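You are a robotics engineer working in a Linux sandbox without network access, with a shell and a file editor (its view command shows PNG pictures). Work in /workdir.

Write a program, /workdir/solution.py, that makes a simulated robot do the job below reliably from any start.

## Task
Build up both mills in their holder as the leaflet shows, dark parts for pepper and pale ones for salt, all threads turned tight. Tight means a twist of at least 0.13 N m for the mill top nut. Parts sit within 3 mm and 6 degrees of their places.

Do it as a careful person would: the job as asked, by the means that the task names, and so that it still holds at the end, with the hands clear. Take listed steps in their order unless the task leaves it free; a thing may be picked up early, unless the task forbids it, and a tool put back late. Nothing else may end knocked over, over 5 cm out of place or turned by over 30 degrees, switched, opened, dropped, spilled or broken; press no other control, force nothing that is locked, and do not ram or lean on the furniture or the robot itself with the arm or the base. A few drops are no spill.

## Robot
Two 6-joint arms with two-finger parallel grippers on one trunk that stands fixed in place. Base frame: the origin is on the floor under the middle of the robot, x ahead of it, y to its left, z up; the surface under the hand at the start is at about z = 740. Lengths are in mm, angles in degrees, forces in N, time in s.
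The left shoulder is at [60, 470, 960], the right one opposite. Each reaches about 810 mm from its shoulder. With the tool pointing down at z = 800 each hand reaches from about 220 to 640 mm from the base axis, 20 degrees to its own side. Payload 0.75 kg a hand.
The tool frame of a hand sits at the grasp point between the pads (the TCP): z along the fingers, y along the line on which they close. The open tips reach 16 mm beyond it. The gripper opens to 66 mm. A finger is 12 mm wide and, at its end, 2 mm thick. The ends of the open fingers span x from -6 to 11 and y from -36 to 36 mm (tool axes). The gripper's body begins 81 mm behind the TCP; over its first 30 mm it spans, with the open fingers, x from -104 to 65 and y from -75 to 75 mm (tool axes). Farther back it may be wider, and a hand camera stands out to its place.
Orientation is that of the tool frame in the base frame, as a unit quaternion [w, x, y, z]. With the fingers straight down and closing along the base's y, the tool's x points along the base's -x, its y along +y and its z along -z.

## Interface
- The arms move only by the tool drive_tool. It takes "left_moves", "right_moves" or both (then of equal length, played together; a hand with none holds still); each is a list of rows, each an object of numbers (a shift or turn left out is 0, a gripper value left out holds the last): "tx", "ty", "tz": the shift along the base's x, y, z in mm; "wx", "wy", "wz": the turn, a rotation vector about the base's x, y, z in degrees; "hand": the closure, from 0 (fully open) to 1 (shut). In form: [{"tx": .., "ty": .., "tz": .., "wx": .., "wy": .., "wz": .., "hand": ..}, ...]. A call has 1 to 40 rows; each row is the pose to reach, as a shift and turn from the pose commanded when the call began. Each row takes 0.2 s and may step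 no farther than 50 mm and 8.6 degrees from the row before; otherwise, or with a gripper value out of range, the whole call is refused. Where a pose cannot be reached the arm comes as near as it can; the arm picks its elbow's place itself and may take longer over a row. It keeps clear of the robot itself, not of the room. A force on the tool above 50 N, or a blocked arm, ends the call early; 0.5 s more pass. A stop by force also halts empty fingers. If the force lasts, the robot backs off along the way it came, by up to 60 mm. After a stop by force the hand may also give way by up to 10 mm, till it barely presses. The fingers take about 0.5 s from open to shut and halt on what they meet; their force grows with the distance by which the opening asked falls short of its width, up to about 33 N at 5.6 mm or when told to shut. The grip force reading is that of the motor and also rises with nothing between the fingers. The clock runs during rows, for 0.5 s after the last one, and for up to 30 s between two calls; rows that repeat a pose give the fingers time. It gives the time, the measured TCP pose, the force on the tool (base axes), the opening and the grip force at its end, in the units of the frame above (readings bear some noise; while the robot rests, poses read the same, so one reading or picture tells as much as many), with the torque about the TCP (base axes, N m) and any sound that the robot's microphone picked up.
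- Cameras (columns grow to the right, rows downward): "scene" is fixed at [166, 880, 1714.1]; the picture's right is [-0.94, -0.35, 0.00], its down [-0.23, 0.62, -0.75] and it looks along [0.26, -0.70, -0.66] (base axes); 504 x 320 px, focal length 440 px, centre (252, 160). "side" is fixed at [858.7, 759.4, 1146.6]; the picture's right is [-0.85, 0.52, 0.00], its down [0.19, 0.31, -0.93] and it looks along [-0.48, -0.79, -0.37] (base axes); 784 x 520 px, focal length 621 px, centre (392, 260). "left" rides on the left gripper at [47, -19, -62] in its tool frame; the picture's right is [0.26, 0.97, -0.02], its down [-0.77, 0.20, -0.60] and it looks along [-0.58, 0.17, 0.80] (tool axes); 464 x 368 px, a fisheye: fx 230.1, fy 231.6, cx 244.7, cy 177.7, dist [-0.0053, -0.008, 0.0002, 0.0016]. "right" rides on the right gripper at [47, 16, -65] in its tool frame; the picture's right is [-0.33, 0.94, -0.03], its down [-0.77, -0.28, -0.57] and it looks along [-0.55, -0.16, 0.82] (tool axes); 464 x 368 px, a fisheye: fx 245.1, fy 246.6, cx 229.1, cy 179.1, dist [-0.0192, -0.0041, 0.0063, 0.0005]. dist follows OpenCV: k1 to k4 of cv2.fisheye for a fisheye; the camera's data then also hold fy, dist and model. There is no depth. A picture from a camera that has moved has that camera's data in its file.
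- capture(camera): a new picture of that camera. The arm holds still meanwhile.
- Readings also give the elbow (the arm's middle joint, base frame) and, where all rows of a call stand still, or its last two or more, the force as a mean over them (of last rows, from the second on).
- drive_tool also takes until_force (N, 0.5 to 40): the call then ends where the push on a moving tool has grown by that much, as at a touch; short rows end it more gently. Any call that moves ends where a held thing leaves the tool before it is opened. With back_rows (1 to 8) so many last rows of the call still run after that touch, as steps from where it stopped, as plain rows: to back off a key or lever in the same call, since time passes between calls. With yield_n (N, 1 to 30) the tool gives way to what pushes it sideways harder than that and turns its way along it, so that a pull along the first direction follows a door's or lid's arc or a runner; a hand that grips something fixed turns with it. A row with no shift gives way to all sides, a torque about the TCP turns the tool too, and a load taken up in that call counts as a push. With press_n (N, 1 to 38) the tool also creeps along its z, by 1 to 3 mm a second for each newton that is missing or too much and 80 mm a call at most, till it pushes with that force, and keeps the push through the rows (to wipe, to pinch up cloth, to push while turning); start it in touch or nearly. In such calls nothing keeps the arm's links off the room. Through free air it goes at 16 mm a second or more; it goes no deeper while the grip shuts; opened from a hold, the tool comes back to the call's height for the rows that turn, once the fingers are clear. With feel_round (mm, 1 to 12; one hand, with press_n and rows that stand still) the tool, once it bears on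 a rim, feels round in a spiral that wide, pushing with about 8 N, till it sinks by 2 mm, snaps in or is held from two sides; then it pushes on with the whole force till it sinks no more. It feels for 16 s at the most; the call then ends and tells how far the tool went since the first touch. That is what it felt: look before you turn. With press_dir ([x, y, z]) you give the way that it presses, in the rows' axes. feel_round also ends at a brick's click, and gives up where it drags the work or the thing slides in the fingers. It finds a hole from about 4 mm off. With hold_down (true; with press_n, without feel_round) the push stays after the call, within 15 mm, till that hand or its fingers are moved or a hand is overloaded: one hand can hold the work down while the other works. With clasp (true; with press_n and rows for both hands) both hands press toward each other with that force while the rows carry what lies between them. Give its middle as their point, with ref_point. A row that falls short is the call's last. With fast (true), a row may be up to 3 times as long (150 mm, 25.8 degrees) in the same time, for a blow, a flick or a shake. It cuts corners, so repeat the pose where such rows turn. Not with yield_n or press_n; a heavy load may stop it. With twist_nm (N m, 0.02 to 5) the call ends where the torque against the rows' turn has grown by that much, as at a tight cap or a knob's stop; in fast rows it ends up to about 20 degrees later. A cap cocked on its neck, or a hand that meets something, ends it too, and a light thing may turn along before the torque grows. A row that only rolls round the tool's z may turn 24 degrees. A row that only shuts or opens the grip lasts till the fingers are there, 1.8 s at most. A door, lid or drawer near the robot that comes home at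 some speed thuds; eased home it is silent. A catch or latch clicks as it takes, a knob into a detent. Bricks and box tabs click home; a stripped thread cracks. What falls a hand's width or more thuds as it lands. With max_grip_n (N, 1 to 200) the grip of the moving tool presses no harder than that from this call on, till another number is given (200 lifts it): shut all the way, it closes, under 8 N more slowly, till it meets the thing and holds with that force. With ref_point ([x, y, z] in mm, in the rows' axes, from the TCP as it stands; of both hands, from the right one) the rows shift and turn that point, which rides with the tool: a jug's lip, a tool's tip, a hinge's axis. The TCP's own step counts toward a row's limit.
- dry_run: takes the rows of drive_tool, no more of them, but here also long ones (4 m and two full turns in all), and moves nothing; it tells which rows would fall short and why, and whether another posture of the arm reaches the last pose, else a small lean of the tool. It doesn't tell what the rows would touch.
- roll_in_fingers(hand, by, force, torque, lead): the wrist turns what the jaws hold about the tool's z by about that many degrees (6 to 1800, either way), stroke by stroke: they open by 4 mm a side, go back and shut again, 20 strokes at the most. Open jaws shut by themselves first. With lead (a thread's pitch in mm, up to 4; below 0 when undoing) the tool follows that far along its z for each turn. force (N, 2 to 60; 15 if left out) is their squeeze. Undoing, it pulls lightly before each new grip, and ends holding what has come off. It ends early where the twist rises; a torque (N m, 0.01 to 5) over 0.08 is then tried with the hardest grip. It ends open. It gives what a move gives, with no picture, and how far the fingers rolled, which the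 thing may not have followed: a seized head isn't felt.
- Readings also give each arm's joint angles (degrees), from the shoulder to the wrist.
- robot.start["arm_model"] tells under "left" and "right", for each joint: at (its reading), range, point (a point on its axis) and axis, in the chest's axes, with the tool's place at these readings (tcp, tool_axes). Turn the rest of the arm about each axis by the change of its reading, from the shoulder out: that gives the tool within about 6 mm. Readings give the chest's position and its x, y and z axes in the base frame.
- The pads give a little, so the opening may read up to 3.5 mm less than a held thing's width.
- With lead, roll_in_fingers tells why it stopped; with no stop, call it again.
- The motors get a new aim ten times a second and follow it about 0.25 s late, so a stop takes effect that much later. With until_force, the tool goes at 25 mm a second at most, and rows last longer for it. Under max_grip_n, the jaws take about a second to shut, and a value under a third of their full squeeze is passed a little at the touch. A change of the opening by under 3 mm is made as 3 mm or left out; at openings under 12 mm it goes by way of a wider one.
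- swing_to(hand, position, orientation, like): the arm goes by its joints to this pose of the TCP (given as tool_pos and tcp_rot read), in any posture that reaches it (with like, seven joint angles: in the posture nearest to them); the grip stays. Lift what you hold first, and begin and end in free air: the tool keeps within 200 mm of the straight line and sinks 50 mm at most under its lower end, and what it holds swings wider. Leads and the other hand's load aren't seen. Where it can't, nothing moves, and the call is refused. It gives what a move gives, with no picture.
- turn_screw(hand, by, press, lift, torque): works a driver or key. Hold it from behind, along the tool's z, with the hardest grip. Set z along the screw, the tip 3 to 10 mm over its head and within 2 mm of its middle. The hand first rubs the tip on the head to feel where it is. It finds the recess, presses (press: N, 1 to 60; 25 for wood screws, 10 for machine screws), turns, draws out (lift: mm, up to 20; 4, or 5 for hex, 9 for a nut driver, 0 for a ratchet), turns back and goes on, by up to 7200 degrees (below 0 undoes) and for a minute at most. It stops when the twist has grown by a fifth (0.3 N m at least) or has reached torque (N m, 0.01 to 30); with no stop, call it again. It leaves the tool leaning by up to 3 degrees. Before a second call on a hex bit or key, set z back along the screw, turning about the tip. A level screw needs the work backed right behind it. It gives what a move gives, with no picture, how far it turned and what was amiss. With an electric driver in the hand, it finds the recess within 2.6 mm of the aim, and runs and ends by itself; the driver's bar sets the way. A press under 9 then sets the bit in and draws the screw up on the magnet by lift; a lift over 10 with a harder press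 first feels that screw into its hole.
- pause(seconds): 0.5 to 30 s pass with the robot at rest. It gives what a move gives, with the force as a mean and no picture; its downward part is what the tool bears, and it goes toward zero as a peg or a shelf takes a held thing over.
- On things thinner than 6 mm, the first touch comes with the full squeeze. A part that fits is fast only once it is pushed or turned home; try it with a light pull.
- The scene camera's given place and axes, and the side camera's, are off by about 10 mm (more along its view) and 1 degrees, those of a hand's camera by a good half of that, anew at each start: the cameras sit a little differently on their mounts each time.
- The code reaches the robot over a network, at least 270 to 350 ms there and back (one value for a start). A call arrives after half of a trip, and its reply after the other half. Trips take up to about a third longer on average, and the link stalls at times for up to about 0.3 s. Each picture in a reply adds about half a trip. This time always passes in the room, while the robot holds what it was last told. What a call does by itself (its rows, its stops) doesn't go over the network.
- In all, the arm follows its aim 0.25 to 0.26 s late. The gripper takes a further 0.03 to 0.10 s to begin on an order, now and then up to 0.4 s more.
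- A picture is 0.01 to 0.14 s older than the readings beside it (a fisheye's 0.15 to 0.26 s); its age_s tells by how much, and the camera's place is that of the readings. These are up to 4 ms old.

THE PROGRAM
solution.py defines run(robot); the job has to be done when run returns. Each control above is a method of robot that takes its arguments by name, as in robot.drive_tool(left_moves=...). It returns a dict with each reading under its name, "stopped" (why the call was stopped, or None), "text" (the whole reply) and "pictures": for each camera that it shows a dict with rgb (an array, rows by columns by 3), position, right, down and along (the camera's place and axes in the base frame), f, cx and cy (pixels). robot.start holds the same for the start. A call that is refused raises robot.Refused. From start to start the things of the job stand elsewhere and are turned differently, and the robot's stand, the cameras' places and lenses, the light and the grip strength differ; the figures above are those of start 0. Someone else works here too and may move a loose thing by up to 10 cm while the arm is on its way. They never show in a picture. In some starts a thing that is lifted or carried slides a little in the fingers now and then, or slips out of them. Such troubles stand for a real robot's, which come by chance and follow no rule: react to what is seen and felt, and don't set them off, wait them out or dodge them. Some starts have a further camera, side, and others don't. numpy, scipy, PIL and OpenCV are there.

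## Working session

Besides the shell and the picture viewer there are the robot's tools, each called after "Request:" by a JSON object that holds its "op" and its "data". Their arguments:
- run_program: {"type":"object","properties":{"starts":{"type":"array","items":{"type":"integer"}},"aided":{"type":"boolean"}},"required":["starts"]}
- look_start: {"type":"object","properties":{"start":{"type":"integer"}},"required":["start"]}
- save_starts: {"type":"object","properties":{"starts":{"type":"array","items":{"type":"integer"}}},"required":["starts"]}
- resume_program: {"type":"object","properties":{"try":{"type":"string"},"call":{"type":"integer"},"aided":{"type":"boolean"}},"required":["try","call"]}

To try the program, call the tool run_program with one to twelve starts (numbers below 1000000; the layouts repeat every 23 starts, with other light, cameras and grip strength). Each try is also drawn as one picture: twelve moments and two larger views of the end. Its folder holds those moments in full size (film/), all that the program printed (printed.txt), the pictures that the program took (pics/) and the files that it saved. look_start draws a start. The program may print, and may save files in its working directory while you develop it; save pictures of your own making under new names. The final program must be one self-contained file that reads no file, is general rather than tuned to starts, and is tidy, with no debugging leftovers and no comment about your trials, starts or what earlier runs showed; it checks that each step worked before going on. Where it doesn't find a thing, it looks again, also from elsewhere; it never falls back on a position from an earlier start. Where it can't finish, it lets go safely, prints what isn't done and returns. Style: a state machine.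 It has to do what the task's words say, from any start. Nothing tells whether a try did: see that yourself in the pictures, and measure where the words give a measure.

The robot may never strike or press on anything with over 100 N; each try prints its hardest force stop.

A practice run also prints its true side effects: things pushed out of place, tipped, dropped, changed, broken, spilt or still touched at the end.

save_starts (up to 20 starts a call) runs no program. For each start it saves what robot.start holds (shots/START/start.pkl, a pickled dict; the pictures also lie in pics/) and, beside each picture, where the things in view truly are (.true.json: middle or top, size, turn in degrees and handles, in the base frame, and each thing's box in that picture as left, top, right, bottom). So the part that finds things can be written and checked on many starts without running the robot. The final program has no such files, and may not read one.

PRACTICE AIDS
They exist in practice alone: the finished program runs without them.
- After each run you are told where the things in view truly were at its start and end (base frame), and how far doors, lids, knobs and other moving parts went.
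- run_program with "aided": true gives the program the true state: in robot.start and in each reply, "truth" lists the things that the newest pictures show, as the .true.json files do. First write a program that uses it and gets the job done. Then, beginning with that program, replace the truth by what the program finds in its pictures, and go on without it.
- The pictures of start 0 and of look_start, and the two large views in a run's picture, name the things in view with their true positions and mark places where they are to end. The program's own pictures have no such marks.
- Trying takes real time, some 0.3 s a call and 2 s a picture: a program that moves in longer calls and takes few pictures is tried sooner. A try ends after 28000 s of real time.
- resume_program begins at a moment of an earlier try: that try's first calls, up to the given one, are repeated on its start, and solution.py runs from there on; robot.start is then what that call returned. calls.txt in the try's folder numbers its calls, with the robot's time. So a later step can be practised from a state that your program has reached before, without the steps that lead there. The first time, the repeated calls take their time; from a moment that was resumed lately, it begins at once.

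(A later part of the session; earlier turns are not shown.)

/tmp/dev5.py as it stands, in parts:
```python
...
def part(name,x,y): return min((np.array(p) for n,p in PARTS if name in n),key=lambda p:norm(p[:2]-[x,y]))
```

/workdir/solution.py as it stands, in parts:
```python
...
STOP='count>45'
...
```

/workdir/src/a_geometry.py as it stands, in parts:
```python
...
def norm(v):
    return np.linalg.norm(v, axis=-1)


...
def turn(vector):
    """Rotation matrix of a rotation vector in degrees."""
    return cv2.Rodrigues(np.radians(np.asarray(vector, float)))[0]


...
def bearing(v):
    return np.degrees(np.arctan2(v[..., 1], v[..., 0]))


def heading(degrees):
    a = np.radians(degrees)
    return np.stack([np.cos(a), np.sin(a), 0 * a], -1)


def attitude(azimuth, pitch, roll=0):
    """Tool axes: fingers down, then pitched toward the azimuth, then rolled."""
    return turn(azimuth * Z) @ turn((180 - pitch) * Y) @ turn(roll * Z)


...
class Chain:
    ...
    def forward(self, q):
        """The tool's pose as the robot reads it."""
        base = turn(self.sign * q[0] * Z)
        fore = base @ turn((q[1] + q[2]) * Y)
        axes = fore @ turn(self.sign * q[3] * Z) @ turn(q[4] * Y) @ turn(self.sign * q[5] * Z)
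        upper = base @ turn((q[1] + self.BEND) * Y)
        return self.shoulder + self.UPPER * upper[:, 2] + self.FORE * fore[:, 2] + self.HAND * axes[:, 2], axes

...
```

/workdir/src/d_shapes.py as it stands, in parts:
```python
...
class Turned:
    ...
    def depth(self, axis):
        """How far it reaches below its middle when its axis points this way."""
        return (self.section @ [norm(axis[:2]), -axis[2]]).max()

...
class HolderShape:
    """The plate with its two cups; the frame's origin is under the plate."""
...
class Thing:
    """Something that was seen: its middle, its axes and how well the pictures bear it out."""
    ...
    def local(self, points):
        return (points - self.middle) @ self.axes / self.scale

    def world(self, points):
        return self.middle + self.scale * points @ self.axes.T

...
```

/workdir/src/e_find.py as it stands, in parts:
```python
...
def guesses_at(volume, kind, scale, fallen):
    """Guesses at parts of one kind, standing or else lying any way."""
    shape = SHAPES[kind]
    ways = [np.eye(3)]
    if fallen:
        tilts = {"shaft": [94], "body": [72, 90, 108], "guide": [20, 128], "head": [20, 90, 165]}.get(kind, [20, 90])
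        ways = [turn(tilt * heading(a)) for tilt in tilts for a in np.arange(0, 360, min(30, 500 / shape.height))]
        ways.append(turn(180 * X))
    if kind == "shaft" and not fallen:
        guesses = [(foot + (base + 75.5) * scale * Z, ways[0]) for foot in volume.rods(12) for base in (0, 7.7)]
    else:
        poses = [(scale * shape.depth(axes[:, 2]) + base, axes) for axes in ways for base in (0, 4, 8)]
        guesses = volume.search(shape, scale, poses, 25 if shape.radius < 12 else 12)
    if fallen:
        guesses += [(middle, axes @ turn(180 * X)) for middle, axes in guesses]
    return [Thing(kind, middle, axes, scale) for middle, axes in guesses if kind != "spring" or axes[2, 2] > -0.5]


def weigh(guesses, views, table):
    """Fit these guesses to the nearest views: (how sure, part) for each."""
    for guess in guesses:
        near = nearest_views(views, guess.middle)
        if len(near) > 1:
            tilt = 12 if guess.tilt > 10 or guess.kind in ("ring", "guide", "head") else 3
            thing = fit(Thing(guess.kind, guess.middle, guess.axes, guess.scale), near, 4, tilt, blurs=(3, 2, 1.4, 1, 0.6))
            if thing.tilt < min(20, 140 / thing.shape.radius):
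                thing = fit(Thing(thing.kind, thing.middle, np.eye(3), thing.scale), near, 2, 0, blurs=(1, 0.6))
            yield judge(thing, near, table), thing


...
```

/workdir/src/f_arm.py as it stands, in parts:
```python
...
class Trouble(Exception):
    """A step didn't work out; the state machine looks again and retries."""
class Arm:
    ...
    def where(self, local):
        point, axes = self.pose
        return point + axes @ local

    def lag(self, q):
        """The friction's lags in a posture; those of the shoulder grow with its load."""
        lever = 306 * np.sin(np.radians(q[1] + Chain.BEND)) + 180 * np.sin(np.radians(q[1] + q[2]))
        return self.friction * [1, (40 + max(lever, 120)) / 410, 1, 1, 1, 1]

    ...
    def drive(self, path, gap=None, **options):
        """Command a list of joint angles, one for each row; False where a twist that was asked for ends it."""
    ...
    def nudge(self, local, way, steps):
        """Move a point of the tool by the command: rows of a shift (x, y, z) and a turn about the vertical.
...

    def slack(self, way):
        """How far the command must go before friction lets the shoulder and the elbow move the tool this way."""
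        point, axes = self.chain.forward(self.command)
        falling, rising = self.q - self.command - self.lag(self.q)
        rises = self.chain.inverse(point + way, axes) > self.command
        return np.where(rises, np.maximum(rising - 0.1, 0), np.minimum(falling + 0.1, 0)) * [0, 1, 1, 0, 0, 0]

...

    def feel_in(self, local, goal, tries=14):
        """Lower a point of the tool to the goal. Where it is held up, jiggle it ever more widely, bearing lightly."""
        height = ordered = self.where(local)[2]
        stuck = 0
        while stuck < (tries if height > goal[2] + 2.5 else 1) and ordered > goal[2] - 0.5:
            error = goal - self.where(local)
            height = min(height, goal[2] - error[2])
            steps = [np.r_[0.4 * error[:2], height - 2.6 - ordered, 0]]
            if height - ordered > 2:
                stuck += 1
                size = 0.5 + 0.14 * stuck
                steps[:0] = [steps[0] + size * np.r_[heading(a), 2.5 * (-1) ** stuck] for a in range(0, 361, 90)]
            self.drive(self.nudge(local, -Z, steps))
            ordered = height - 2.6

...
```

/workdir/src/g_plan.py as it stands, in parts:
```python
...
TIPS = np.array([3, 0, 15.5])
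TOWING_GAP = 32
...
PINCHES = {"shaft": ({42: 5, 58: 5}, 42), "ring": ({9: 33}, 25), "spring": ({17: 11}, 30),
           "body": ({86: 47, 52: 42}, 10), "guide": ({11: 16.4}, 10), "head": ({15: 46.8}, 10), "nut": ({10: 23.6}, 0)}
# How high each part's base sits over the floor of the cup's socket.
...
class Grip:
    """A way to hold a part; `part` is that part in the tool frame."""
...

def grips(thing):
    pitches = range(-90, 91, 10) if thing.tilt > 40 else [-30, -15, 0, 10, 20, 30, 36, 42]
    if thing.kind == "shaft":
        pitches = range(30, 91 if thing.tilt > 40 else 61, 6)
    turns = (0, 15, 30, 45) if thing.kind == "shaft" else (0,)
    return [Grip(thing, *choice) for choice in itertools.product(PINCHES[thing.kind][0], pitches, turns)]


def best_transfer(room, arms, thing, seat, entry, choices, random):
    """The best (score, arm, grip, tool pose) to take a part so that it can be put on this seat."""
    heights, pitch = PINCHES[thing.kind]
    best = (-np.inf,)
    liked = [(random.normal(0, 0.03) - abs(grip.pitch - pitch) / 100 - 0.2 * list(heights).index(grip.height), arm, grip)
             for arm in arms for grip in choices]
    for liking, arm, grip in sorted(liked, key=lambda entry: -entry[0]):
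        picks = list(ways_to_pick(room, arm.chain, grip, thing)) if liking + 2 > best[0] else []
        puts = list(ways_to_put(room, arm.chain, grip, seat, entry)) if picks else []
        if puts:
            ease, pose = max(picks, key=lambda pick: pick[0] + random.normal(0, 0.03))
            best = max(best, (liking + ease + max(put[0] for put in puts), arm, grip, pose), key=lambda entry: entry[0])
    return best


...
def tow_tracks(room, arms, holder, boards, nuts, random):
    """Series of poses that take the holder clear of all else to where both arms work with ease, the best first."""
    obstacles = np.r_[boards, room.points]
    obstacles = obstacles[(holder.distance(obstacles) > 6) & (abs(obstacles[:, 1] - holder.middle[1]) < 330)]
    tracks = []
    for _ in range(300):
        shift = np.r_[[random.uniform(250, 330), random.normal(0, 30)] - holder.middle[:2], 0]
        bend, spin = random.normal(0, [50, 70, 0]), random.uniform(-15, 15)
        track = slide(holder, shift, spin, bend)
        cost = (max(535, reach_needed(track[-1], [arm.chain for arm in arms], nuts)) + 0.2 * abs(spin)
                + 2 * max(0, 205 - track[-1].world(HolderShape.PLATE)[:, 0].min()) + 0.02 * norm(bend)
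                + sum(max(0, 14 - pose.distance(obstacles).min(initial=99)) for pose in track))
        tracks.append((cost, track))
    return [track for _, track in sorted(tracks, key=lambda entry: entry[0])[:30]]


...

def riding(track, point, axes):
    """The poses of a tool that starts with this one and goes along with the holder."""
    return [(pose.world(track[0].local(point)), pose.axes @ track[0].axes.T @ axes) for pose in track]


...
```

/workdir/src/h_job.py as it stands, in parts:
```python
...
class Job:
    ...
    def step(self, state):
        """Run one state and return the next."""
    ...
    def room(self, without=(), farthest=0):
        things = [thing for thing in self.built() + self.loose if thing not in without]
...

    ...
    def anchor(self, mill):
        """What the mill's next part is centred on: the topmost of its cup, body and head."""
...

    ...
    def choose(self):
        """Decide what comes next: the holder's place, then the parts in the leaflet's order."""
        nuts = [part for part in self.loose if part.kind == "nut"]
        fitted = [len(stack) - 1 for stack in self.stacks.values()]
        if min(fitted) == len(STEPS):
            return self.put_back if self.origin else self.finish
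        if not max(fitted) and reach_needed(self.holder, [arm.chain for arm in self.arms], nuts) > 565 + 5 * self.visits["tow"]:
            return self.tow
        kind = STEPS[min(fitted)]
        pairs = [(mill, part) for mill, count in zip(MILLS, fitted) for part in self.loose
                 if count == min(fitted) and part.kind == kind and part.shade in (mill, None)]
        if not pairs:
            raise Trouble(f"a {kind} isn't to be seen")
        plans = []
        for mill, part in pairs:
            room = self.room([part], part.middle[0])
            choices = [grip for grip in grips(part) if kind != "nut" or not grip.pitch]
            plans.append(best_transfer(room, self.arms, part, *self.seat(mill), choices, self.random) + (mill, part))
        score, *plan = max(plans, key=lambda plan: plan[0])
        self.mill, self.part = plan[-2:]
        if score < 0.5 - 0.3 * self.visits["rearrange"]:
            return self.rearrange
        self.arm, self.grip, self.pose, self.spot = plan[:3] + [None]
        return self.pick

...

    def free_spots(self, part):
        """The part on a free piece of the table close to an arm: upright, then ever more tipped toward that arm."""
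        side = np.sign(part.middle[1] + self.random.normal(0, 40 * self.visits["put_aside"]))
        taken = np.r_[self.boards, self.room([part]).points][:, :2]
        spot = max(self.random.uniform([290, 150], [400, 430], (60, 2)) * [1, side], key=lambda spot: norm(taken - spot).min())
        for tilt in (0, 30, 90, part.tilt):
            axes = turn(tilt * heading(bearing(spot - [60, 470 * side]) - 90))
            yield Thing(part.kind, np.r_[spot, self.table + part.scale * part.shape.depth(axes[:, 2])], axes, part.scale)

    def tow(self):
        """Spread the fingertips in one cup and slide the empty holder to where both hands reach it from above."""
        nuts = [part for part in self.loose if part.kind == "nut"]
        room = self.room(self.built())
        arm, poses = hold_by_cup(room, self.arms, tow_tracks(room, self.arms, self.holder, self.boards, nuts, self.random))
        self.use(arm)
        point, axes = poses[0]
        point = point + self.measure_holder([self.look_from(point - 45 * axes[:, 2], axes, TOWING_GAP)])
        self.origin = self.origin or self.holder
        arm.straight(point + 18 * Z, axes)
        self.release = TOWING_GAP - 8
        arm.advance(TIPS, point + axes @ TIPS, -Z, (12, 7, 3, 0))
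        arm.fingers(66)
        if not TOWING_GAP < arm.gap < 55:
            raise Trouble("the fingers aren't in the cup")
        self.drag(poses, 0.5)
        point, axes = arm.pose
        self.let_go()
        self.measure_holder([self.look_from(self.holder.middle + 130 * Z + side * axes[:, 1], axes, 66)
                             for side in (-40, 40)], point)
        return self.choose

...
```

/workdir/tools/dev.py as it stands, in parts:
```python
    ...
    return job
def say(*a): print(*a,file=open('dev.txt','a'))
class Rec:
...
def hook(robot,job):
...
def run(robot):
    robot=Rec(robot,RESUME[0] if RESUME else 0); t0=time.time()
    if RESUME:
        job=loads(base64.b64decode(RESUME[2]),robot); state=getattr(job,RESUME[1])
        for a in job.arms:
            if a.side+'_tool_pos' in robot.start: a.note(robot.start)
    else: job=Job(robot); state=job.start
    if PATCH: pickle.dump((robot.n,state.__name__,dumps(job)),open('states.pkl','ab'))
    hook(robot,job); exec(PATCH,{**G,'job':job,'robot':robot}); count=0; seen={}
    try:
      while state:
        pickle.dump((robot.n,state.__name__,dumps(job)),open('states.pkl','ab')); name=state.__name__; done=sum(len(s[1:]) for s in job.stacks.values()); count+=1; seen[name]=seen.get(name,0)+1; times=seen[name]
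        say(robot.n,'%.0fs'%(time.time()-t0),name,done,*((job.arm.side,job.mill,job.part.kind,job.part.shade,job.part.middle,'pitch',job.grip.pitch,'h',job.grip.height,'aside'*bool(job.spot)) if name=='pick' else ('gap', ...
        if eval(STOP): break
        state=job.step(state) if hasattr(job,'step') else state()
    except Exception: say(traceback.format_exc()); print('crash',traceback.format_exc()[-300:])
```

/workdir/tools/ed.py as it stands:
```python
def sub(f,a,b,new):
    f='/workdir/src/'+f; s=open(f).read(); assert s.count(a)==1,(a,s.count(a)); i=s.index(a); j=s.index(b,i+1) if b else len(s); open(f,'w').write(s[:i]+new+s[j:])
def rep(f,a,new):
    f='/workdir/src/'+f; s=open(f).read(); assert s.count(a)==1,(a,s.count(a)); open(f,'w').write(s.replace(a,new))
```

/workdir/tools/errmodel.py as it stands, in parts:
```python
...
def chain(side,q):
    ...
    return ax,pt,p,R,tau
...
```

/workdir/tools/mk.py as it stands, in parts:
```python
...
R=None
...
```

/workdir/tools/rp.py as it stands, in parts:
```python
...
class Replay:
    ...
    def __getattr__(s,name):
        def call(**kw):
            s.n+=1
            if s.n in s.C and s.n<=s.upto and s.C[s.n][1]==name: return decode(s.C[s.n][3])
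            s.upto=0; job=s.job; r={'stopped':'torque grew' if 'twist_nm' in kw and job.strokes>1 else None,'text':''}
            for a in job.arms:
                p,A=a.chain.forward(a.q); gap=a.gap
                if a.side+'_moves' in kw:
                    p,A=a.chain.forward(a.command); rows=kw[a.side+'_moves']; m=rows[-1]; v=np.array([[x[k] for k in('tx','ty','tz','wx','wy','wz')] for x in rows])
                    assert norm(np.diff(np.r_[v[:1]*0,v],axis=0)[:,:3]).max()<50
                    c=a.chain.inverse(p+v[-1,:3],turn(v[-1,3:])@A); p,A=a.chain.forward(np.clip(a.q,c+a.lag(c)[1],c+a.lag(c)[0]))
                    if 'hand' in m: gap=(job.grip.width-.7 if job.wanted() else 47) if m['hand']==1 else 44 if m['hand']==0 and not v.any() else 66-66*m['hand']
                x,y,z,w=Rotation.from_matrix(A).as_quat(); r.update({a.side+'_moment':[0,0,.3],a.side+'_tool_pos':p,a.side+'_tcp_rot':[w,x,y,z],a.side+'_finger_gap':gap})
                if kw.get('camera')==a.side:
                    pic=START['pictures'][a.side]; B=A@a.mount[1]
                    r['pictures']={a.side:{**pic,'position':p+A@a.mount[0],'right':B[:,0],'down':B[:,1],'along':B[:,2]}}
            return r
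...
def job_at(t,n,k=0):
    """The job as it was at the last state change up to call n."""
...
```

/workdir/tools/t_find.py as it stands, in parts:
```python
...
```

```bash
cd /workdir/tools && python - <<'E'
from ed import *
sub('g_plan.py','def riding',None,'''def riding(room, arm, track, point, axes, gap):
    """(merit, arm, poses) of a tool that starts with this pose and goes along with the holder as far as it can."""
    merit, poses = 0, []
    for holder in track:
        pose = holder.world(track[0].local(point)), holder.axes @ track[0].axes.T @ axes
        ease = room.ease(arm.chain, [pose], gap)
        if ease < 0.3:
            break
        merit, poses = merit + ease, poses + [pose]
    return merit, arm, poses


def best_ride(rides):
    merit, *ride = max(rides, key=lambda ride: ride[0], default=[0])
    if merit < 1.1:
        raise Trouble("no way to slide the holder")
    return ride


def hold_by_cup(room, arms, tracks):
    """An arm and its tool poses for one of the tracks, with the fingertips in an empty cup."""
    rides = []
    for number, track in enumerate(tracks):
        for pitch, askance, arm, cup in itertools.product(range(0, 37, 6), (0, -30, 30), arms, HolderShape.CUPS.values()):
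            axes = attitude(bearing(track[0].world(cup) - arm.chain.shoulder) + askance, pitch)
            merit, *ride = riding(room, arm, track, track[0].world(cup) - axes @ TIPS, axes, TOWING_GAP)
            rides.append((merit * (1 - pitch / 300 - abs(askance) / 1000 - number / 50), *ride))
    return best_ride(rides)


def hold_by_mill(room, mills, arms, track, pinch):
    """An arm and its tool poses for the track, with the fingers round a mill's foot."""
    rides = []
    for arm, azimuth, pitch in itertools.product(arms, range(-150, 151, 10), (58, 64)):
        axes = attitude(azimuth, pitch)
        if mills.ease(arm.chain, [(pinch - back * axes[:, 2], axes) for back in (12, 60)], 66) > 0.3:
            rides.append(riding(room, arm, track, pinch - 12 * axes[:, 2], axes, 66))
    return best_ride(rides)
''')
rep('g_plan.py','key=lambda entry: entry[0])[:30]]','key=lambda entry: entry[0])[:5]]')
rep('g_plan.py','''           "body": ({86: 47, 52: 42}, 10), "guide": ({11: 16.4}, 10), "head": ({15: 46.8}, 10), "nut": ({10: 23.6}, 0)}''',
'''           "body": ({86: 47, 52: 42, 14: 47.6}, 10), "guide": ({11: 16.4, 2.5: 35.6}, 10),
           "head": ({15: 46.8}, 10), "nut": ({10: 23.6}, 0)}''')
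sub('g_plan.py','def grips','def best_transfer','''def grips(thing):
    """The grips to be tried; fingers that come from one end of a part don't pinch it at the other."""
    pitches, turns = [-30, -15, 0, 10, 20, 30, 36, 42], [0]
    if thing.kind == "shaft":
        pitches, turns = range(30, 61, 6), [0, 15, 30, 45]
    if thing.tilt > 40:
        pitches = range(-174, 181, 6)
    return [Grip(thing, height, pitch, spin) for height, pitch, spin in itertools.product(PINCHES[thing.kind][0], pitches, turns)
            if (height < 0.65 * thing.shape.height if abs(pitch) > 90 else height > 0.2 * thing.shape.height)]


''')
rep('h_job.py','''        score, *plan = max(plans, key=lambda plan: plan[0])
''','''        # Each plan is weighed together with the one that it leaves for the other mill.
        score, *plan = max(zip(plans, plans[::-1]), key=lambda both: both[0][0] + max(0, both[1][0]) / 2)[0]
''')
sub('h_job.py','    def free_spots','    def tow(self)','''    def free_spots(self, part):
        """The part on a free piece of the table close to an arm: upright, or else lying as handily as may be."""
        taken = np.r_[self.boards, self.room([part]).points][:, :2]
        nearby = [self.anchor(self.mill), part] if part.kind == "nut" and part.tilt < 40 and self.visits["put_aside"] else [part]
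        for side in np.sign([thing.middle[1] for thing in nearby]):
            spots = self.random.uniform([290, 150], [400, 430 if side * part.middle[1] > 0 else 190], (60, 2)) * [1, side]
            spot = max(spots, key=lambda spot: norm(taken - spot).min())
            for tilt, swing in [(0, 0), (30, 180), (30, 0), (90, 0), (90, 45), (90, -45), (90, 90), (90, -90), (part.tilt, 0)]:
                axes = turn(tilt * heading(bearing(spot - [60, 470 * side]) - 90 + swing))
                yield Thing(part.kind, np.r_[spot, self.table + part.scale * part.shape.depth(axes[:, 2])], axes, part.scale)

''')
rep('e_find.py','''if kind != "spring" or axes[2, 2] > -0.5]''','''if kind != "spring" or axes[2, 2] > axes[0, 2] - 0.1]''')
E
export OMP_NUM_THREADS=1; (timeout 560 python t_plan.py 0 1 2 3 5 6 7 8 9 10 11 > /tmp/a.txt 2>&1 &  timeout 560 python t_plan.py 12 13 14 16 17 18 19 20 21 22 27 38 > /tmp/b.txt 2>&1; wait); cat /tmp/a.txt /tmp/b.txt
```

```text
0 5 tow[311. -17.] sh42 sh48 ri20 ri20 sp30 sp30 bo10 bo20 gu30 gu20 he10 he10 nu0 nu0
1 5 tow[321. -24.] sh42 sh42 ri30 ri30 sp30 sp30 bo10 bo10 gu20 gu20 he10 he10 nu0 nu-30>A0 nu0
2 5 tow[316.  17.] sh42 sh42 ri42 bo10>A0 ri36 sp30 sp36 bo20 bo20 gu20 gu20 he10 he10 nu0 nu0
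3 6 tow[313. -24.] sh42 sh30 ri30 ri30 sp30 sp20 bo10 bo10 gu20 gu0 he10 he10 nu0 nu0
5 5 tow[275.   3.] sh42 sh30 ri20 ri-15 sp36 sp30 bo10 bo10 gu0 gu20 he10 he10 nu0 nu0
6 5 tow[322. -10.] sh42 sh30 ri30 ri30 sp30 sp30 bo20 bo20 gu20 gu20 he10 he10 nu0 nu0
7 5 tow[333. -34.] sh42 sh42 ri30 ri30 sp30 sp36 bo10 bo78L90 gu30 gu10 he10 he10 nu0 nu30>A0 nu0
8 9 tow[302.   6.] sh42 sh48 ri30 ri30 sp30 bo10>A0 sp30 bo20 bo114L90>A90 bo84L90>A30 bo10 gu20 gu0 he10 he10 nu0 nu0
9 5 tow[320.  -1.] sh42 sh36 ri30 ri30 sp30 sp30 bo10 bo20 gu30 gu20 he10 he10 nu0 nu0
10 7 tow[323.  13.] sh42 sh42 ri20 ri20 sp30 sp30 bo10 bo96L90>A90 bo90L90 gu30 gu0 he10 he10 nu0 nu0
11 6 tow[311. -27.] sh42 sh48 ri30 ri30 sp30 sp30 bo10 bo42 gu0 gu30 he10 he20 nu36>A0 nu0 nu-15>A0 nu0
12 6 tow[282.  -5.] sh42 sh42 ri30 ri30 sp30 sp20 bo10 bo0 gu20 gu0 he10 he10 nu0 nu0
13 6 tow[318.  21.] sh42 sh42 ri30 ri30 sp30 sp20 bo10 bo108L71>A90 bo90L90 gu20 gu20 he10 he10 nu0 nu0
14 5 tow[340. -17.] sh42 sh36 ri30 ri30 sp30 sp30 bo20 bo30 gu20 gu20 he10 he10 nu0 nu0
16 5 tow[324.   3.] sh48 sh42 ri30 ri20 sp30 sp30 bo10 bo20 gu30 gu20 he10 he20 nu0 nu42>A0 nu0
17 6 tow[349. -37.] sh42 sh54 ri30 he20>A0 ri42 sp36 sp36 bo10 bo10 gu0 gu20 he10 he10 nu0 nu0
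18 5 tow[317.   9.] sh42 sh36 ri30 ri42 sp36 sp42 bo20 bo20 gu20 gu20 he10 he10 nu0 nu-30>A0 nu0
19 6 tow[321.   7.] sh42 sh30 ri30 bo10>A0 ri30 sp30 sp30 bo10 bo10 gu20 gu30 he10 he10 nu0 nu0
20 5 tow[332.  28.] sh42 sh42 ri36 ri20 sp30 sp30 bo10 bo20 gu30 gu20 he10 he10 nu0 nu0
21 6 tow[307. -20.] sh42 sh42>A0 sh30 ri30 ri30 sp36 sp36 bo10 bo20 gu20 gu20 he10 he20 nu0 nu0
22 4 tow[324.   1.] sh42 sh54 ri30 ri30 sp30 sp30 bo10 bo20 gu20 gu20 he10 he10 nu0 nu0
27 5 tow[302. -22.] sh42 sh42 ri30 ri30 sp30 sp42 bo10 bo60L90 gu30 gu20 he10 he10 nu0 nu20>A0 nu0
38 6 tow[323. -23.] sh42 sh42 ri30 ri10 sp30 sp36 bo10 bo84L90 gu20 gu0 he10 he10 nu0 nu0
```

```bash
cd /workdir/tools && python - <<'E'
from ed import *
rep('h_job.py','''            for tilt, swing in [(0, 0), (30, 180), (30, 0), (90, 0), (90, 45), (90, -45), (90, 90), (90, -90), (part.tilt, 0)]:''',
'''            for tilt, swing in [(0, 0), (lean, 180), (lean, 0), *((90, a) for a in (0, 45, -45, 90, -90)), (part.tilt, 0)]:''')
rep('h_job.py','''        nearby = [self.anchor''','''        lean = 30 if part.kind in SQUAT else 9
        nearby = [self.anchor''')
rep('h_job.py','score < 0.5 - 0.3','score < 0.3 - 0.3')
rep('a_geometry.py','MILLS = ','SQUAT = ("ring", "guide", "head")\nMILLS = ')
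rep('e_find.py','guess.kind in ("ring", "guide", "head")','guess.kind in SQUAT')
s=open('dev.py').read()
s=s.replace("def say(*a): print(*a,file=open('dev.txt','a'))","""import builtins
def say(*a): builtins.print(*a,file=open('dev.txt','a'))
def print(*a): say('  >>',*a); builtins.print(*a)""")
s=s.replace("if eval(STOP): break","if eval(STOP): builtins.print('dev stop',name,done); break")
open('dev.py','w').write(s)
s=open('rp.py').read()
s=s.replace("""                x,y,z,w=Rotation.from_matrix(A).as_quat(); r.update""","""                if kw.get('hand')==a.side: p,A=a.chain.forward(a.command)
                x,y,z,w=Rotation.from_matrix(A).as_quat(); r.update""")
open('rp.py','w').write(s)
E
export OMP_NUM_THREADS=1; (timeout 500 python t_plan.py -x 0 1 2 3 5 6 7 8 9 10 11 > /tmp/a.txt 2>&1 &  timeout 500 python rp.py 021_start5 70 70 'job.fixtures=np.zeros((0,3))' > /tmp/b.txt 2>&1; wait); cat /tmp/a.txt; tail -20 /tmp/b.txt; rm -f dev.txt
```

```text
Traceback (most recent call last):
  File "/workdir/tools/t_plan.py", line 39, in <module>
    print(s,round(time.time()-t0),*o,flush=True)
    ~~~~~^^^^^^^^^^^^^^^^^^^^^^^^^^^^^^^^^^^^^^^
TypeError: print() got an unexpected keyword argument 'flush'
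put_aside: the body can't be put down as it is held
put_aside: the body can't be put down as it is held
put_aside: the body can't be put down as it is held
put_aside: the body can't be put down as it is held
put_aside: the body can't be put down as it is held
choose tow choose tow choose pick lift aim lower check choose pick lift aim lower check choose pick lift aim thread lower check choose pick lift aim thread lower check choose pick lift aim thread lower check choose pick lift aim thread lower check choose pick lift aim thread lower check choose pick lift aim thread lower lift aim thread lower lift aim thread lower lift put_aside recover lift put_aside choose pick lift aim thread lower lift aim thread lower lift aim thread lower lift put_aside recover lift put_aside choose pick lift aim thread lower lift aim thread lower lift aim thread lower lift put_aside recover lift put_aside choose pick lift aim thread lower lift aim thread lower lift aim thread lower lift put_aside recover lift put_aside choose pick lift aim thread lower lift aim thread lower lift aim thread lower lift put_aside recover lift put_aside choose pick lift aim 885
```

```bash
cd /workdir/tools && sed -i 's/def print(\*a): say(.  >>.,\*a); builtins.print(\*a)/def print(*a,**k):\n    if "RESUME" in G: say("  >>",*a)\n    builtins.print(*a,**k)/' dev.py && export OMP_NUM_THREADS=1; (timeout 500 python t_plan.py -x 0 1 2 3 5 6 7 8 9 10 11 > /tmp/a.txt 2>&1 & ./py <<'E'
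job,state=job_at('021_start5',70); job.robot.upto=0; job.fixtures=np.zeros((0,3))
def fake(th,views,*a,**k): th.margin=.5; return th
lib.fit=fake; lib.say=print; job.robot.truth=[]
while not(state.__name__=='pick' and job.part.kind=='body'): state=job.step(state)
hook(job.robot,job)
for i in range(6): print(state.__name__,job.arm.q,job.grip.pitch,job.grip.part.middle); state=job.step(state)
E
wait); cat /tmp/a.txt
```

```text
pick [ 48.7  23.2 110.8  56.   37.  -97.5] 10 [ 9.5  0.  49. ]
   fit 364 pick body [ 500.1 -242.4  790.5] moved [0. 0. 0.] tilt 0.7 m 0.50 
   adv 369 True (3.1 -2.8 24.1) (1.8 -1.5 14.0) (0.8 -0.7 7.0) (0.3 -0.3 3.0) (-0.1 0.0 0.0)
lift [  23.3   38.4   74.7   11.4   70.  -127.9] 10 [ 9.5  0.  49. ]
   fit 372 measure_held body [ 3.1  0.  12. ] moved [0. 0. 0.] tilt 1.5 m 0.50 
   fit 372 measure_held body [ 3.1  0.  12. ] moved [0. 0. 0.] tilt 1.5 m 0.50 
aim [  23.3   35.8   72.4   11.3   74.9 -127.2] 10 [ 9.2  0.  49.1]
   fit 377 measure_held body [ 3.1  0.  12. ] moved [0. 0. 0.] tilt 0.5 m 0.50 
   fit 377 measure_held body [ 3.1  0.  12. ] moved [0. 0. 0.] tilt 0.5 m 0.50 
   fit 377 measure_mill cup [283.3 -35.3 753.2] moved [0. 0. 0.] tilt 0.0 m 0.50 
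   fit 377 measure_rod shaft [283.3 -35.3 824.4] moved [0. 0. 0.] tilt 0.0 m 0.50 
thread [ 59.4  18.2  74.4  12.   86.7 -91.2] 10 [ 9.2  0.  49.1]
   adv 388 True (-1.1 -1.1 10.0) (-0.5 -0.5 8.0) (-0.3 -0.2 6.0) (-0.2 -0.2 4.0) (-0.1 -0.1 2.0) (-0.1 -0.1 -0.0) (-0.1 -0.1 -2.0) (-0.1 -0.1 -4.0) (-0.1 -0.1 -6.0) (-0.1 -0.1 -8.0)
lower [ 58.2  26.7  64.2  12.   88.1 -92.3] 10 [ 9.2  0.  49.1]
   adv 396 True (-0.3 -0.5 129.0) (-0.1 -0.6 115.3) (0.3 -0.4 102.3) (1.2 0.0 89.1) (1.4 0.4 74.6) (-0.1 -0.1 54.6) (-0.4 -0.0 39.2) (-0.7 0.1 24.1)
   fit 397 measure_held body [ 3.1  0.  12. ] moved [0. 0. 0.] tilt 1.7 m 0.50 
   fit 397 measure_held body [ 3.1  0.  12. ] moved [0. 0. 0.] tilt 1.7 m 0.50 
   fit 397 measure_mill cup [283.3 -35.3 753.2] moved [0. 0. 0.] tilt 0.0 m 0.50 
   adv 400 True (-0.7 0.2 21.5) (-0.7 0.3 19.5) (-0.8 0.3 17.5)
   feel 407 (-0.7 0.3 14.9) (-0.5 0.2 12.3) (-0.4 0.1 9.7) (-0.3 0.1 7.1) (-0.2 0.0 4.4) (-0.2 0.0 1.8) (-0.2 0.0 -0.8)
check [ 57.6  28.5  80.4  12.8  69.  -97.6] 10 [ 9.2  0.  49.1]
   fit 413 measure_mill body [283.3 -35.3 805.1] moved [0. 0. 0.] tilt 0.0 m 0.50 
   fit 413 check body [283.3 -35.3 805.1] moved [0. 0. 0.] tilt 0.0 m 0.50 
   fit 413 check body [283.3 -35.3 809.1] moved [0. 0. 0.] tilt 0.0 m 0.50 
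0 14 tow[311. -17.] sh42 sh-132L94>A90 sh-60L90 ri20 ri20 sp30 sp54L90 bo20 bo126L180>A90 bo90L90 gu30 gu20 he10 he10 nu0 nu0
1 19 tow[319. -30.] sh42 sh42 ri30 ri30 sp30 sp60L90 bo10 bo10 gu20 gu-132L180>A90 gu-84L90 he10 he10 nu-132L180>A90 nu-48L90>A9 nu0 nu-90L90>A90 nu-90L90>A90 nu90L90>A90 nu90L90>A90 nu90L90>A90 nu90L90>A90 nu-90L90>A90 nu90L90>A90 nu90L90>A90 nu90L90>A90 nu90L90>A90 nu-90L90>A90 nu-90L90>A90 nu-90L90>A90 FAIL the nut can't be gripped [379.7 427.  758. ]
2 15 tow[318.  -4.] sh42 sh96L94>A90 sh84L90 ri30 ri138L180>A90 ri54L90>A30 ri30 sp30 sp78L90 bo10 bo20 gu0 gu-132L180>A90 gu84L90 he10 he-132L180>A90 he90L90 nu0 nu0
3 26 tow[313. -24.] sh72L94 sh108L94>A90 sh-54L90>A0 sh30 ri138L180>A90 ri84L90 ri102L90>A90 ri90L90>A90 ri90L90>A90 ri90L90>A90 ri90L90>A90 ri-66L90>A30 ri30 sp30 sp96L90 bo10 bo10 gu20 gu30 he10 he10 nu0 nu-132L180>A90 nu-96L90>A90 nu-96L90>A90 nu96L90>A90 nu90L90>A90 nu-90L90>A90 nu-96L90>A90 nu-96L90>A90 nu90L90>A90 nu-90L90>A90 nu-90L90>A90 nu-90L90>A90 nu-96L90>A90 nu96L90>A90 FAIL the nut can't be gripped [295.7 416.8 742.2]
5 14 tow[318.  -4.] sh42 sh36 ri54L90 ri-15 sp20 sp84L90 bo10 bo10 gu0 gu30 he10 he102L90>A90 he-72L90>A30 he10 nu0 nu-132L180>A90 nu-96L90>A90 nu-90L90>A90 nu-90L90>A90 nu90L90>A90 nu-90L90>A90 nu-96L90>A90 nu-90L90>A90 nu-90L90>A90 nu-96L90>A90 nu-90L90>A90 nu-96L90>A90 nu-90L90>A90 nu-90L90>A90 FAIL the nut can't be gripped [307.8 423.  743.4]
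6 21 tow[322. -10.] sh42 sh36 ri30 ri138L180>A90 ri84L90 sp30 sp30 bo10 bo-120L180>A90 bo84L90 gu-132L180>A90 gu84L90 gu-132L180>A90 gu-84L90 he10 he10 nu0 nu0
7 73 tow[333. -34.] sh42 sh42 ri30 ri60L90 sp30 sp66L90 bo10 bo72L90 gu30 gu-132L180>A90 gu-54L90 he10 he10 nu-144L180>A180 nu30>A0 nu0 nu-162L180>A180 nu156L180>A180 nu-156L180>A180 nu156L180>A180 nu156L180>A180 nu-162L180>A180 nu-156L180>A180 nu-156L180>A180 nu156L180>A180 nu-162L180>A180 nu-162L180>A180 nu156L180>A180 nu-162L180>A180 nu-156L180>A180 FAIL the nut can't be gripped [353.3 417.5 747.8]
8 9 tow[325.   3.] sh42 sh48 ri30 ri30 sp30 bo10>A0 sp30 bo20 bo48L90 gu20 gu90L128>A90 gu-72L90>A30 gu0 he10 he48L90 nu0 nu-42L90>A0 nu0
9 86 tow[320.  -1.] sh42 sh54L94 ri30 ri10 sp30 sp30 bo10 bo126L180>A90 bo90L90 gu30 gu90L128>A90 gu90L90 he10 he10 nu0 nu144L180>A180 nu-156L180>A180 nu162L180>A180 nu-156L180>A180 nu162L180>A180 nu156L180>A180 nu-156L180>A180 nu156L180>A180 nu-162L180>A180 nu156L180>A180 nu-156L180>A180 nu-162L180>A180 nu-156L180>A180 nu-156L180>A180 FAIL the nut can't be gripped [293.2 419.8 758.8]
10 10 tow[298.   5.] sh42 sh96L94>A90 sh-60L90>A9 sh42 ri20 ri66L90 sp30 sp90L90 bo10 bo102L90>A90 bo90L90 gu30 gu10 he10 he10 nu0 nu-48L90>A9 nu0
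11 23 tow[311. -27.] sh42 sh48 ri30 ri66L90 sp72L90 bo10>A0 sp54L90 bo10 bo42 gu30 gu-132L180>A90 gu-96L90>A90 gu84L90>A90 gu-78L90 he10 he-132L180>A90 he90L90 nu-132L180>A90 nu-108L90>A90 nu90L90>A90 nu-90L90>A90 nu90L90>A90 nu90L90>A90 nu90L90>A90 nu-90L90>A90 nu90L90>A90 nu-90L90>A90 nu-90L90>A90 nu-96L90>A90 nu90L90>A90 nu90L90>A90 FAIL the nut can't be gripped [291.1 406.  749. ]
```

```bash
cd /workdir/tools && python - <<'E'
from ed import *
rep('h_job.py','''                yield Thing(part.kind, np.r_[spot, self.table + part.scale * part.shape.depth(axes[:, 2])], axes, part.scale)
''','''                height = self.table + part.scale * part.shape.depth(axes[:, 2])
                for spare in (0, 10) if tilt else (0,):
                    yield Thing(part.kind, np.r_[spot, height + spare], axes, part.scale)
''')
E
export OMP_NUM_THREADS=1; (timeout 500 python t_plan.py -x 1 3 5 7 9 11 > /tmp/a.txt 2>&1 & ./py <<'E'
job,state=job_at('021_start5',70); job.robot.upto=0; job.fixtures=np.zeros((0,3))
def fake(th,views,*a,**k): th.margin=.5; return th
lib.fit=fake; lib.say=print; job.robot.truth=[]; o=[]
while state and len(o)<130: o.append(state.__name__); state=job.step(state)
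print(*o,job.robot.n)
E
wait); cat /tmp/a.txt
```

```text
put_aside: the body can't be put down as it is held
put_aside: the body can't be put down as it is held
put_aside: the body can't be put down as it is held
put_aside: the body can't be put down as it is held
choose tow choose tow choose pick lift aim lower check choose pick lift aim lower check choose pick lift aim thread lower check choose pick lift aim thread lower check choose pick lift aim thread lower check choose pick lift aim thread lower check choose pick lift aim thread lower check choose pick lift aim thread lower lift aim thread lower lift aim thread lower lift put_aside recover lift put_aside choose pick lift aim thread lower lift aim thread lower lift aim thread lower lift put_aside recover lift put_aside choose pick lift aim thread lower lift aim thread lower lift aim thread lower lift put_aside recover lift put_aside choose pick lift aim thread lower lift aim thread lower lift aim thread lower lift put_aside recover lift put_aside choose pick lift 789
1 50 tow[319. -30.] sh42 sh42 ri30 ri30 sp30 sp60L90 bo10 bo10 gu20 gu-132L180>A90 gu-84L90 he10 he10 nu-132L180>A90 nu48L90>A9 nu0 nu-48L90>A9 nu0>A0 nu0>A0 nu0>A0 nu0>A0 nu0>A0 nu10>A0 nu0>A0 nu0>A0 nu0>A0 nu10>A0 nu0>A0 nu0>A0 nu0>A0 FAIL the nut can't be gripped [290.8 414.  754.8]
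3 28 tow[313. -24.] sh72L94 sh108L94>A90 sh-54L90>A0 sh30 ri-138L180>A90 ri84L90 ri96L90>A90 ri90L90>A90 ri-60L90 sp30 sp96L90 bo10 bo10 gu0 gu30 he10 he10 nu0 nu-132L180>A90 nu-96L90>A90 nu-90L90>A90 nu90L90>A90 nu-90L90>A90 nu-96L90>A90 nu90L90>A90 nu90L90>A90 nu-96L90>A90 nu-90L90>A90 nu96L90>A90 nu-96L90>A90 nu90L90>A90 nu-54L90>A9 nu0
5 18 tow[318.  -4.] sh42 sh36 ri54L90 ri-15 sp20 sp84L90 bo10 bo10 gu0 gu30 he10 he102L90>A90 he-66L90>A30 he10 nu0 nu-132L180>A90 nu90L90>A90 nu-90L90>A90 nu-90L90>A90 nu90L90>A90 nu-90L90>A90 nu90L90>A90 nu-102L90>A90 nu-96L90>A90 nu-96L90>A90 nu-90L90>A90 nu90L90>A90 nu90L90>A90 nu-96L90>A90 FAIL the nut can't be gripped [298.6 410.1 743.4]
7 48 tow[333. -34.] sh42 sh42 ri30 ri60L90 sp30 sp66L90 bo10 bo72L90 gu30 gu-132L180>A90 gu-54L90 he10 he10 nu138L180>A90 nu30>A0 nu0 nu-42L90>A0 nu0>A0 nu0>A0 nu10>A0 nu10>A0 nu0>A0 nu0>A0 nu0>A0 nu10>A0 nu0>A0 nu0>A0 nu0>A0 nu0>A0 nu0>A0 FAIL the nut can't be gripped [311.8 418.  747.8]
9 30 tow[320.  -1.] sh42 sh54L94 ri30 ri10 sp30 sp30 bo10 bo126L180>A90 bo90L90 gu30 gu90L128>A90 gu90L90 he10 he10 nu0 nu138L180>A90 nu90L90>A90 nu90L90>A90 nu90L90>A90 nu-90L90>A90 nu-84L90>A90 nu-90L90>A90 nu-54L90>A9 nu0
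11 36 tow[311. -27.] sh42 sh48 ri30 ri66L90 sp72L90 bo10>A0 sp54L90 bo10 bo42 gu30 gu-132L180>A90 gu90L90>A90 gu-78L90>A30 gu20 he10 he-132L180>A90 he90L90 nu-132L180>A90 nu-108L90>A90 nu90L90>A90 nu90L90>A90 nu90L90>A90 nu-96L90>A90 nu-90L90>A90 nu-48L90>A9 nu0 nu-90L90>A90 nu-96L90>A90 nu-90L90>A90 nu-90L90>A90 nu-90L90>A90 nu-90L90>A90 nu90L90>A90 nu-90L90>A90 nu-90L90>A90 nu90L90>A90 nu-90L90>A90 nu90L90>A90 nu-96L90>A90 nu90L90>A90 FAIL the nut can't be gripped [291.5 412.1 749. ]
```

```bash
cd /workdir/tools && python - <<'E'
from ed import *
sub('h_job.py','    def free_spots','    def tow(self)','''    def free_spots(self, part):
        """The part on a free piece of the table in easy reach: upright, or else lying. A nut may change sides."""
        taken = np.r_[self.boards, self.room([part]).points]
        lean = 30 if part.kind in SQUAT else 9
        swings = sorted(self.random.uniform(-110, 110, 4), key=abs)
        crossing = part.kind == "nut" and part.tilt < 40 and self.visits["put_aside"]
        for near in [self.anchor(self.mill), part] if crossing else [part]:
            shoulder = min((arm.chain.shoulder for arm in self.arms), key=lambda at: norm(at - near.middle))
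            spots = self.random.uniform([270, 130, self.table], [480, 480, self.table], (200, 3)) * np.sign(shoulder)
            spot = max(spots, key=lambda spot: min(60, norm(taken - spot).min()) - abs(norm(spot - shoulder) - 480) / 5)
            for tilt, swing in [(0, 0), (lean, 180), (lean, 0), *((90, swing) for swing in swings), (part.tilt, 0)]:
                axes = turn(tilt * heading(bearing(spot - shoulder) - 90 + swing))
                for spare in (0, 10) if tilt else (0,):
                    yield Thing(part.kind, spot + (part.scale * part.shape.depth(axes[:, 2]) + spare) * Z, axes, part.scale)

''')
E
export OMP_NUM_THREADS=1; (timeout 500 python t_plan.py -x 1 3 5 7 9 11 > /tmp/a.txt 2>&1 & ./py <<'E'
job,state=job_at('021_start5',70); job.robot.upto=0; job.fixtures=np.zeros((0,3))
def fake(th,views,*a,**k): th.margin=.5; return th
lib.fit=fake; lib.say=print; job.robot.truth=[]
while not(state.__name__=='thread' and sum(map(len,job.stacks.values()))==9): state=job.step(state)
hook(job.robot,job)
for i in range(2): print(state.__name__,job.arm.q,job.grip.pitch,job.grip.part.middle); state=job.step(state)
E
wait); cat /tmp/a.txt
```

```text
thread [ 57.6  33.3  55.4 -10.3  61.6  18.8] 30 [21.8  0.  44.4]
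   adv 443 True (-0.6 1.3 9.5) (-0.2 0.6 7.7) (-0.1 0.3 5.9) (-0.0 0.2 3.9) (-0.0 0.2 2.0) (-0.0 0.2 -0.0) (-0.0 0.2 -2.0) (-0.0 0.2 -4.0) (-0.0 0.2 -6.0) (-0.0 0.2 -8.0)
lower [ 61.8  35.3  54.8 -12.7  60.2  24.1] 30 [21.8  0.  44.4]
   adv 448 False (-0.1 0.7 129.0) (0.0 0.9 115.3) (0.3 0.6 103.0) (0.7 -0.2 90.8) (1.1 -0.8 78.1)
1 47 tow[319. -30.] sh42 sh42 ri30 ri30 sp30 sp60L90 bo10 bo10 gu20 gu-132L180>A90 gu-54L90 he10 he10 nu-132L180>A90 nu-48L90>A9 nu0 nu-78L90>A90 nu-48L90>A9 nu0>A0 nu0>A0 nu0>A0 nu0>A0 nu30>A0 nu0
3 19 tow[313. -24.] sh72L94 sh108L94>A90 sh60L90>A0 sh30 ri138L180>A90 ri54L90 ri96L90>A90 ri48L90 sp30 sp96L90 bo10 bo10 gu20 gu30 he10 he10 nu0 nu-132L180>A90 nu-48L90>A9 nu0
5 10 tow[318.  -4.] sh42 sh36 ri54L90 ri-15 sp20 sp84L90 bo10 bo10 gu0 gu30 he10 he96L90>A90 he-54L90 nu0 nu-132L180>A90 nu-48L90>A9 nu0
7 16 tow[333. -34.] sh42 sh42 ri30 ri60L90 sp30 sp66L90 bo10 bo72L90 gu30 gu-132L180>A90 gu-72L90>A30 gu10 he10 he10 nu138L180>A90 nu30>A0 nu0 nu-42L90>A0 nu0
9 30 tow[320.  -1.] sh42 sh54L94 ri30 ri10 sp30 sp30 bo10 bo-114L180>A90 bo-78L90 gu0 gu84L128>A30 gu10 he10 he10 nu0 nu138L180>A90 nu-48L90>A9 nu0
11 24 tow[311. -27.] sh42 sh48 ri30 ri66L90 sp72L90 bo10>A0 sp54L90 bo10 bo42 gu30 gu-132L180>A90 gu-48L90 he10 he-132L180>A90 he48L90 nu-132L180>A90 nu-108L90>A90 nu-48L90>A9 nu0 nu-48L90>A9 nu0
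```

```bash
cd /workdir/tools && python - <<'E'
from ed import *
rep('h_job.py','''            spot = max(spots, key=lambda spot: min(60, norm(taken - spot).min()) - abs(norm(spot - shoulder) - 480) / 5)
''','''            free = np.minimum([norm(taken - spot).min() for spot in spots], 60)
            spot = spots[np.argmax(free - abs(norm(spots - shoulder) - 480) / 5 - abs(spots - part.middle)[:, 1] / 6)]
''')
sub('f_arm.py','    def slack(self, way)','    def feel_in','''    def slack(self, rises):
        """How far the command must go before friction lets the shoulder and the elbow rise, or else fall."""
        falling, rising = self.q - self.command - self.lag(self.q)
        return np.where(rises, np.maximum(rising - 0.1, 0), np.minimum(falling + 0.1, 0)) * [0, 1, 1, 0, 0, 0]

    def advance(self, local, goal, way, stops, leeway=3.0):
        """Bring a point of the tool along a line to the goal, correcting at stops so far before it.

        Returns False as soon as something holds it back by more than the leeway.
        """
        ahead, rose = (goal - self.where(local)) @ way, None
        for number, stop in enumerate(stops):
            error = goal - ahead * way - self.where(local)
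            shift = (ahead - stop) * way + error * np.clip(norm(error) / 3, 0.6, 0.9)
            path = self.nudge(local, way, np.linspace(0, np.r_[shift, 0], int(norm(shift) / 6) + 2)[1:])
            rises = self.nudge(local, way, [np.r_[way, 0]])[0] > self.command
            self.drive(path + self.slack(rises) * (rises != rose))
            ahead, rose = stop, rises
            if (goal - self.where(local)) @ way > stop + leeway + 3 * (number == 0):
                return False
        return True

''')
E
export OMP_NUM_THREADS=1; (timeout 500 python t_plan.py -x 1 7 12 13 14 > /tmp/a.txt 2>&1 & ./py <<'E'
job,state=job_at('021_start5',70); job.robot.upto=0; job.fixtures=np.zeros((0,3))
def fake(th,views,*a,**k): th.margin=.5; return th
lib.fit=fake; lib.say=print; job.robot.truth=[]; o=[]
while state and len(o)<150: o.append(state.__name__); state=job.step(state)
print(*o[60:],job.robot.n)
E
wait); cat /tmp/a.txt; python t_find.py 5 8 13 19; python mk.py -s 'count>260 or job.visits["recover"]>3'
```

```text
pepper nut: tight at 0.30 N m
salt nut: tight at 0.30 N m
put_back: no way to slide the holder
put_back: no way to slide the holder
put_back: no way to slide the holder
put_back: no way to slide the holder
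lift aim thread lower check choose pick lift aim thread lower check choose pick lift aim thread lower check choose pick lift aim thread lower check choose pick lift aim thread screw regrip screw tighten regrip screw tighten regrip screw tighten regrip screw tighten regrip screw tighten check choose pick lift aim thread screw regrip screw tighten regrip screw tighten regrip screw tighten regrip screw tighten regrip screw tighten check choose put_back put_back put_back put_back recover start survey choose put_back recover start survey choose put_back recover start survey choose put_back 1030
1 29 tow[319. -30.] sh42 sh42 ri30 ri30 sp30 sp60L90 bo10 bo10 gu20 gu-132L180>A90 gu48L90 he10 he10 nu-132L180>A90 nu-48L90>A9 nu0 nu-78L90>A90 nu-90L90>A90 nu-78L90>A90 nu54L90>A9 nu0
7 54 tow[333. -34.] sh42 sh42 ri30 ri60L90 sp30 sp66L90 bo10 bo72L90 gu30 gu-132L180>A90 gu54L90 he10 he10 nu138L180>A90 nu30>A0 nu0 nu-42L90>A0 nu0>A0 nu0>A0 nu0>A0 nu0>A0 nu0>A0 nu0>A0 nu0>A0 nu0>A0 nu0>A0 nu0>A0 nu0>A0 nu0>A0 nu0>A0 FAIL the nut can't be gripped [443.5 267.4 747.8]
12 19 tow[282. -20.] sh42 sh54L94 ri30 ri66L90 sp72L90 sp90L90 bo10 bo48L90 gu-84L128>A90 gu-66L90>A30 gu20 gu96L128>A90 gu54L90 he10 he10 nu-132L180>A90 nu-42L90>A0 nu0 nu-54L90>A9 nu0
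13 31 tow[318.  21.] sh42 FAIL the shaft can't be gripped [ 684.  -281.   753.1]
14 22 tow[339. -14.] sh42 sh42 ri30 ri30 sp30 sp72L90 bo20 bo30 gu20 gu20 he138L180>A90 he48L90 he-132L180>A90 he48L90 nu0 nu60L90>A9 nu0>A0 nu20>A0 nu0
Traceback (most recent call last):
  File "/workdir/tools/t_find.py", line 5, in <module>
    F=find_parts(E,V,[(kk,m if kk in SHADED else None) for kk in STEPS for m in MILLS],[H]); o=[]
TypeError: find_parts() missing 2 required positional arguments: 'before' and 'misses'
```

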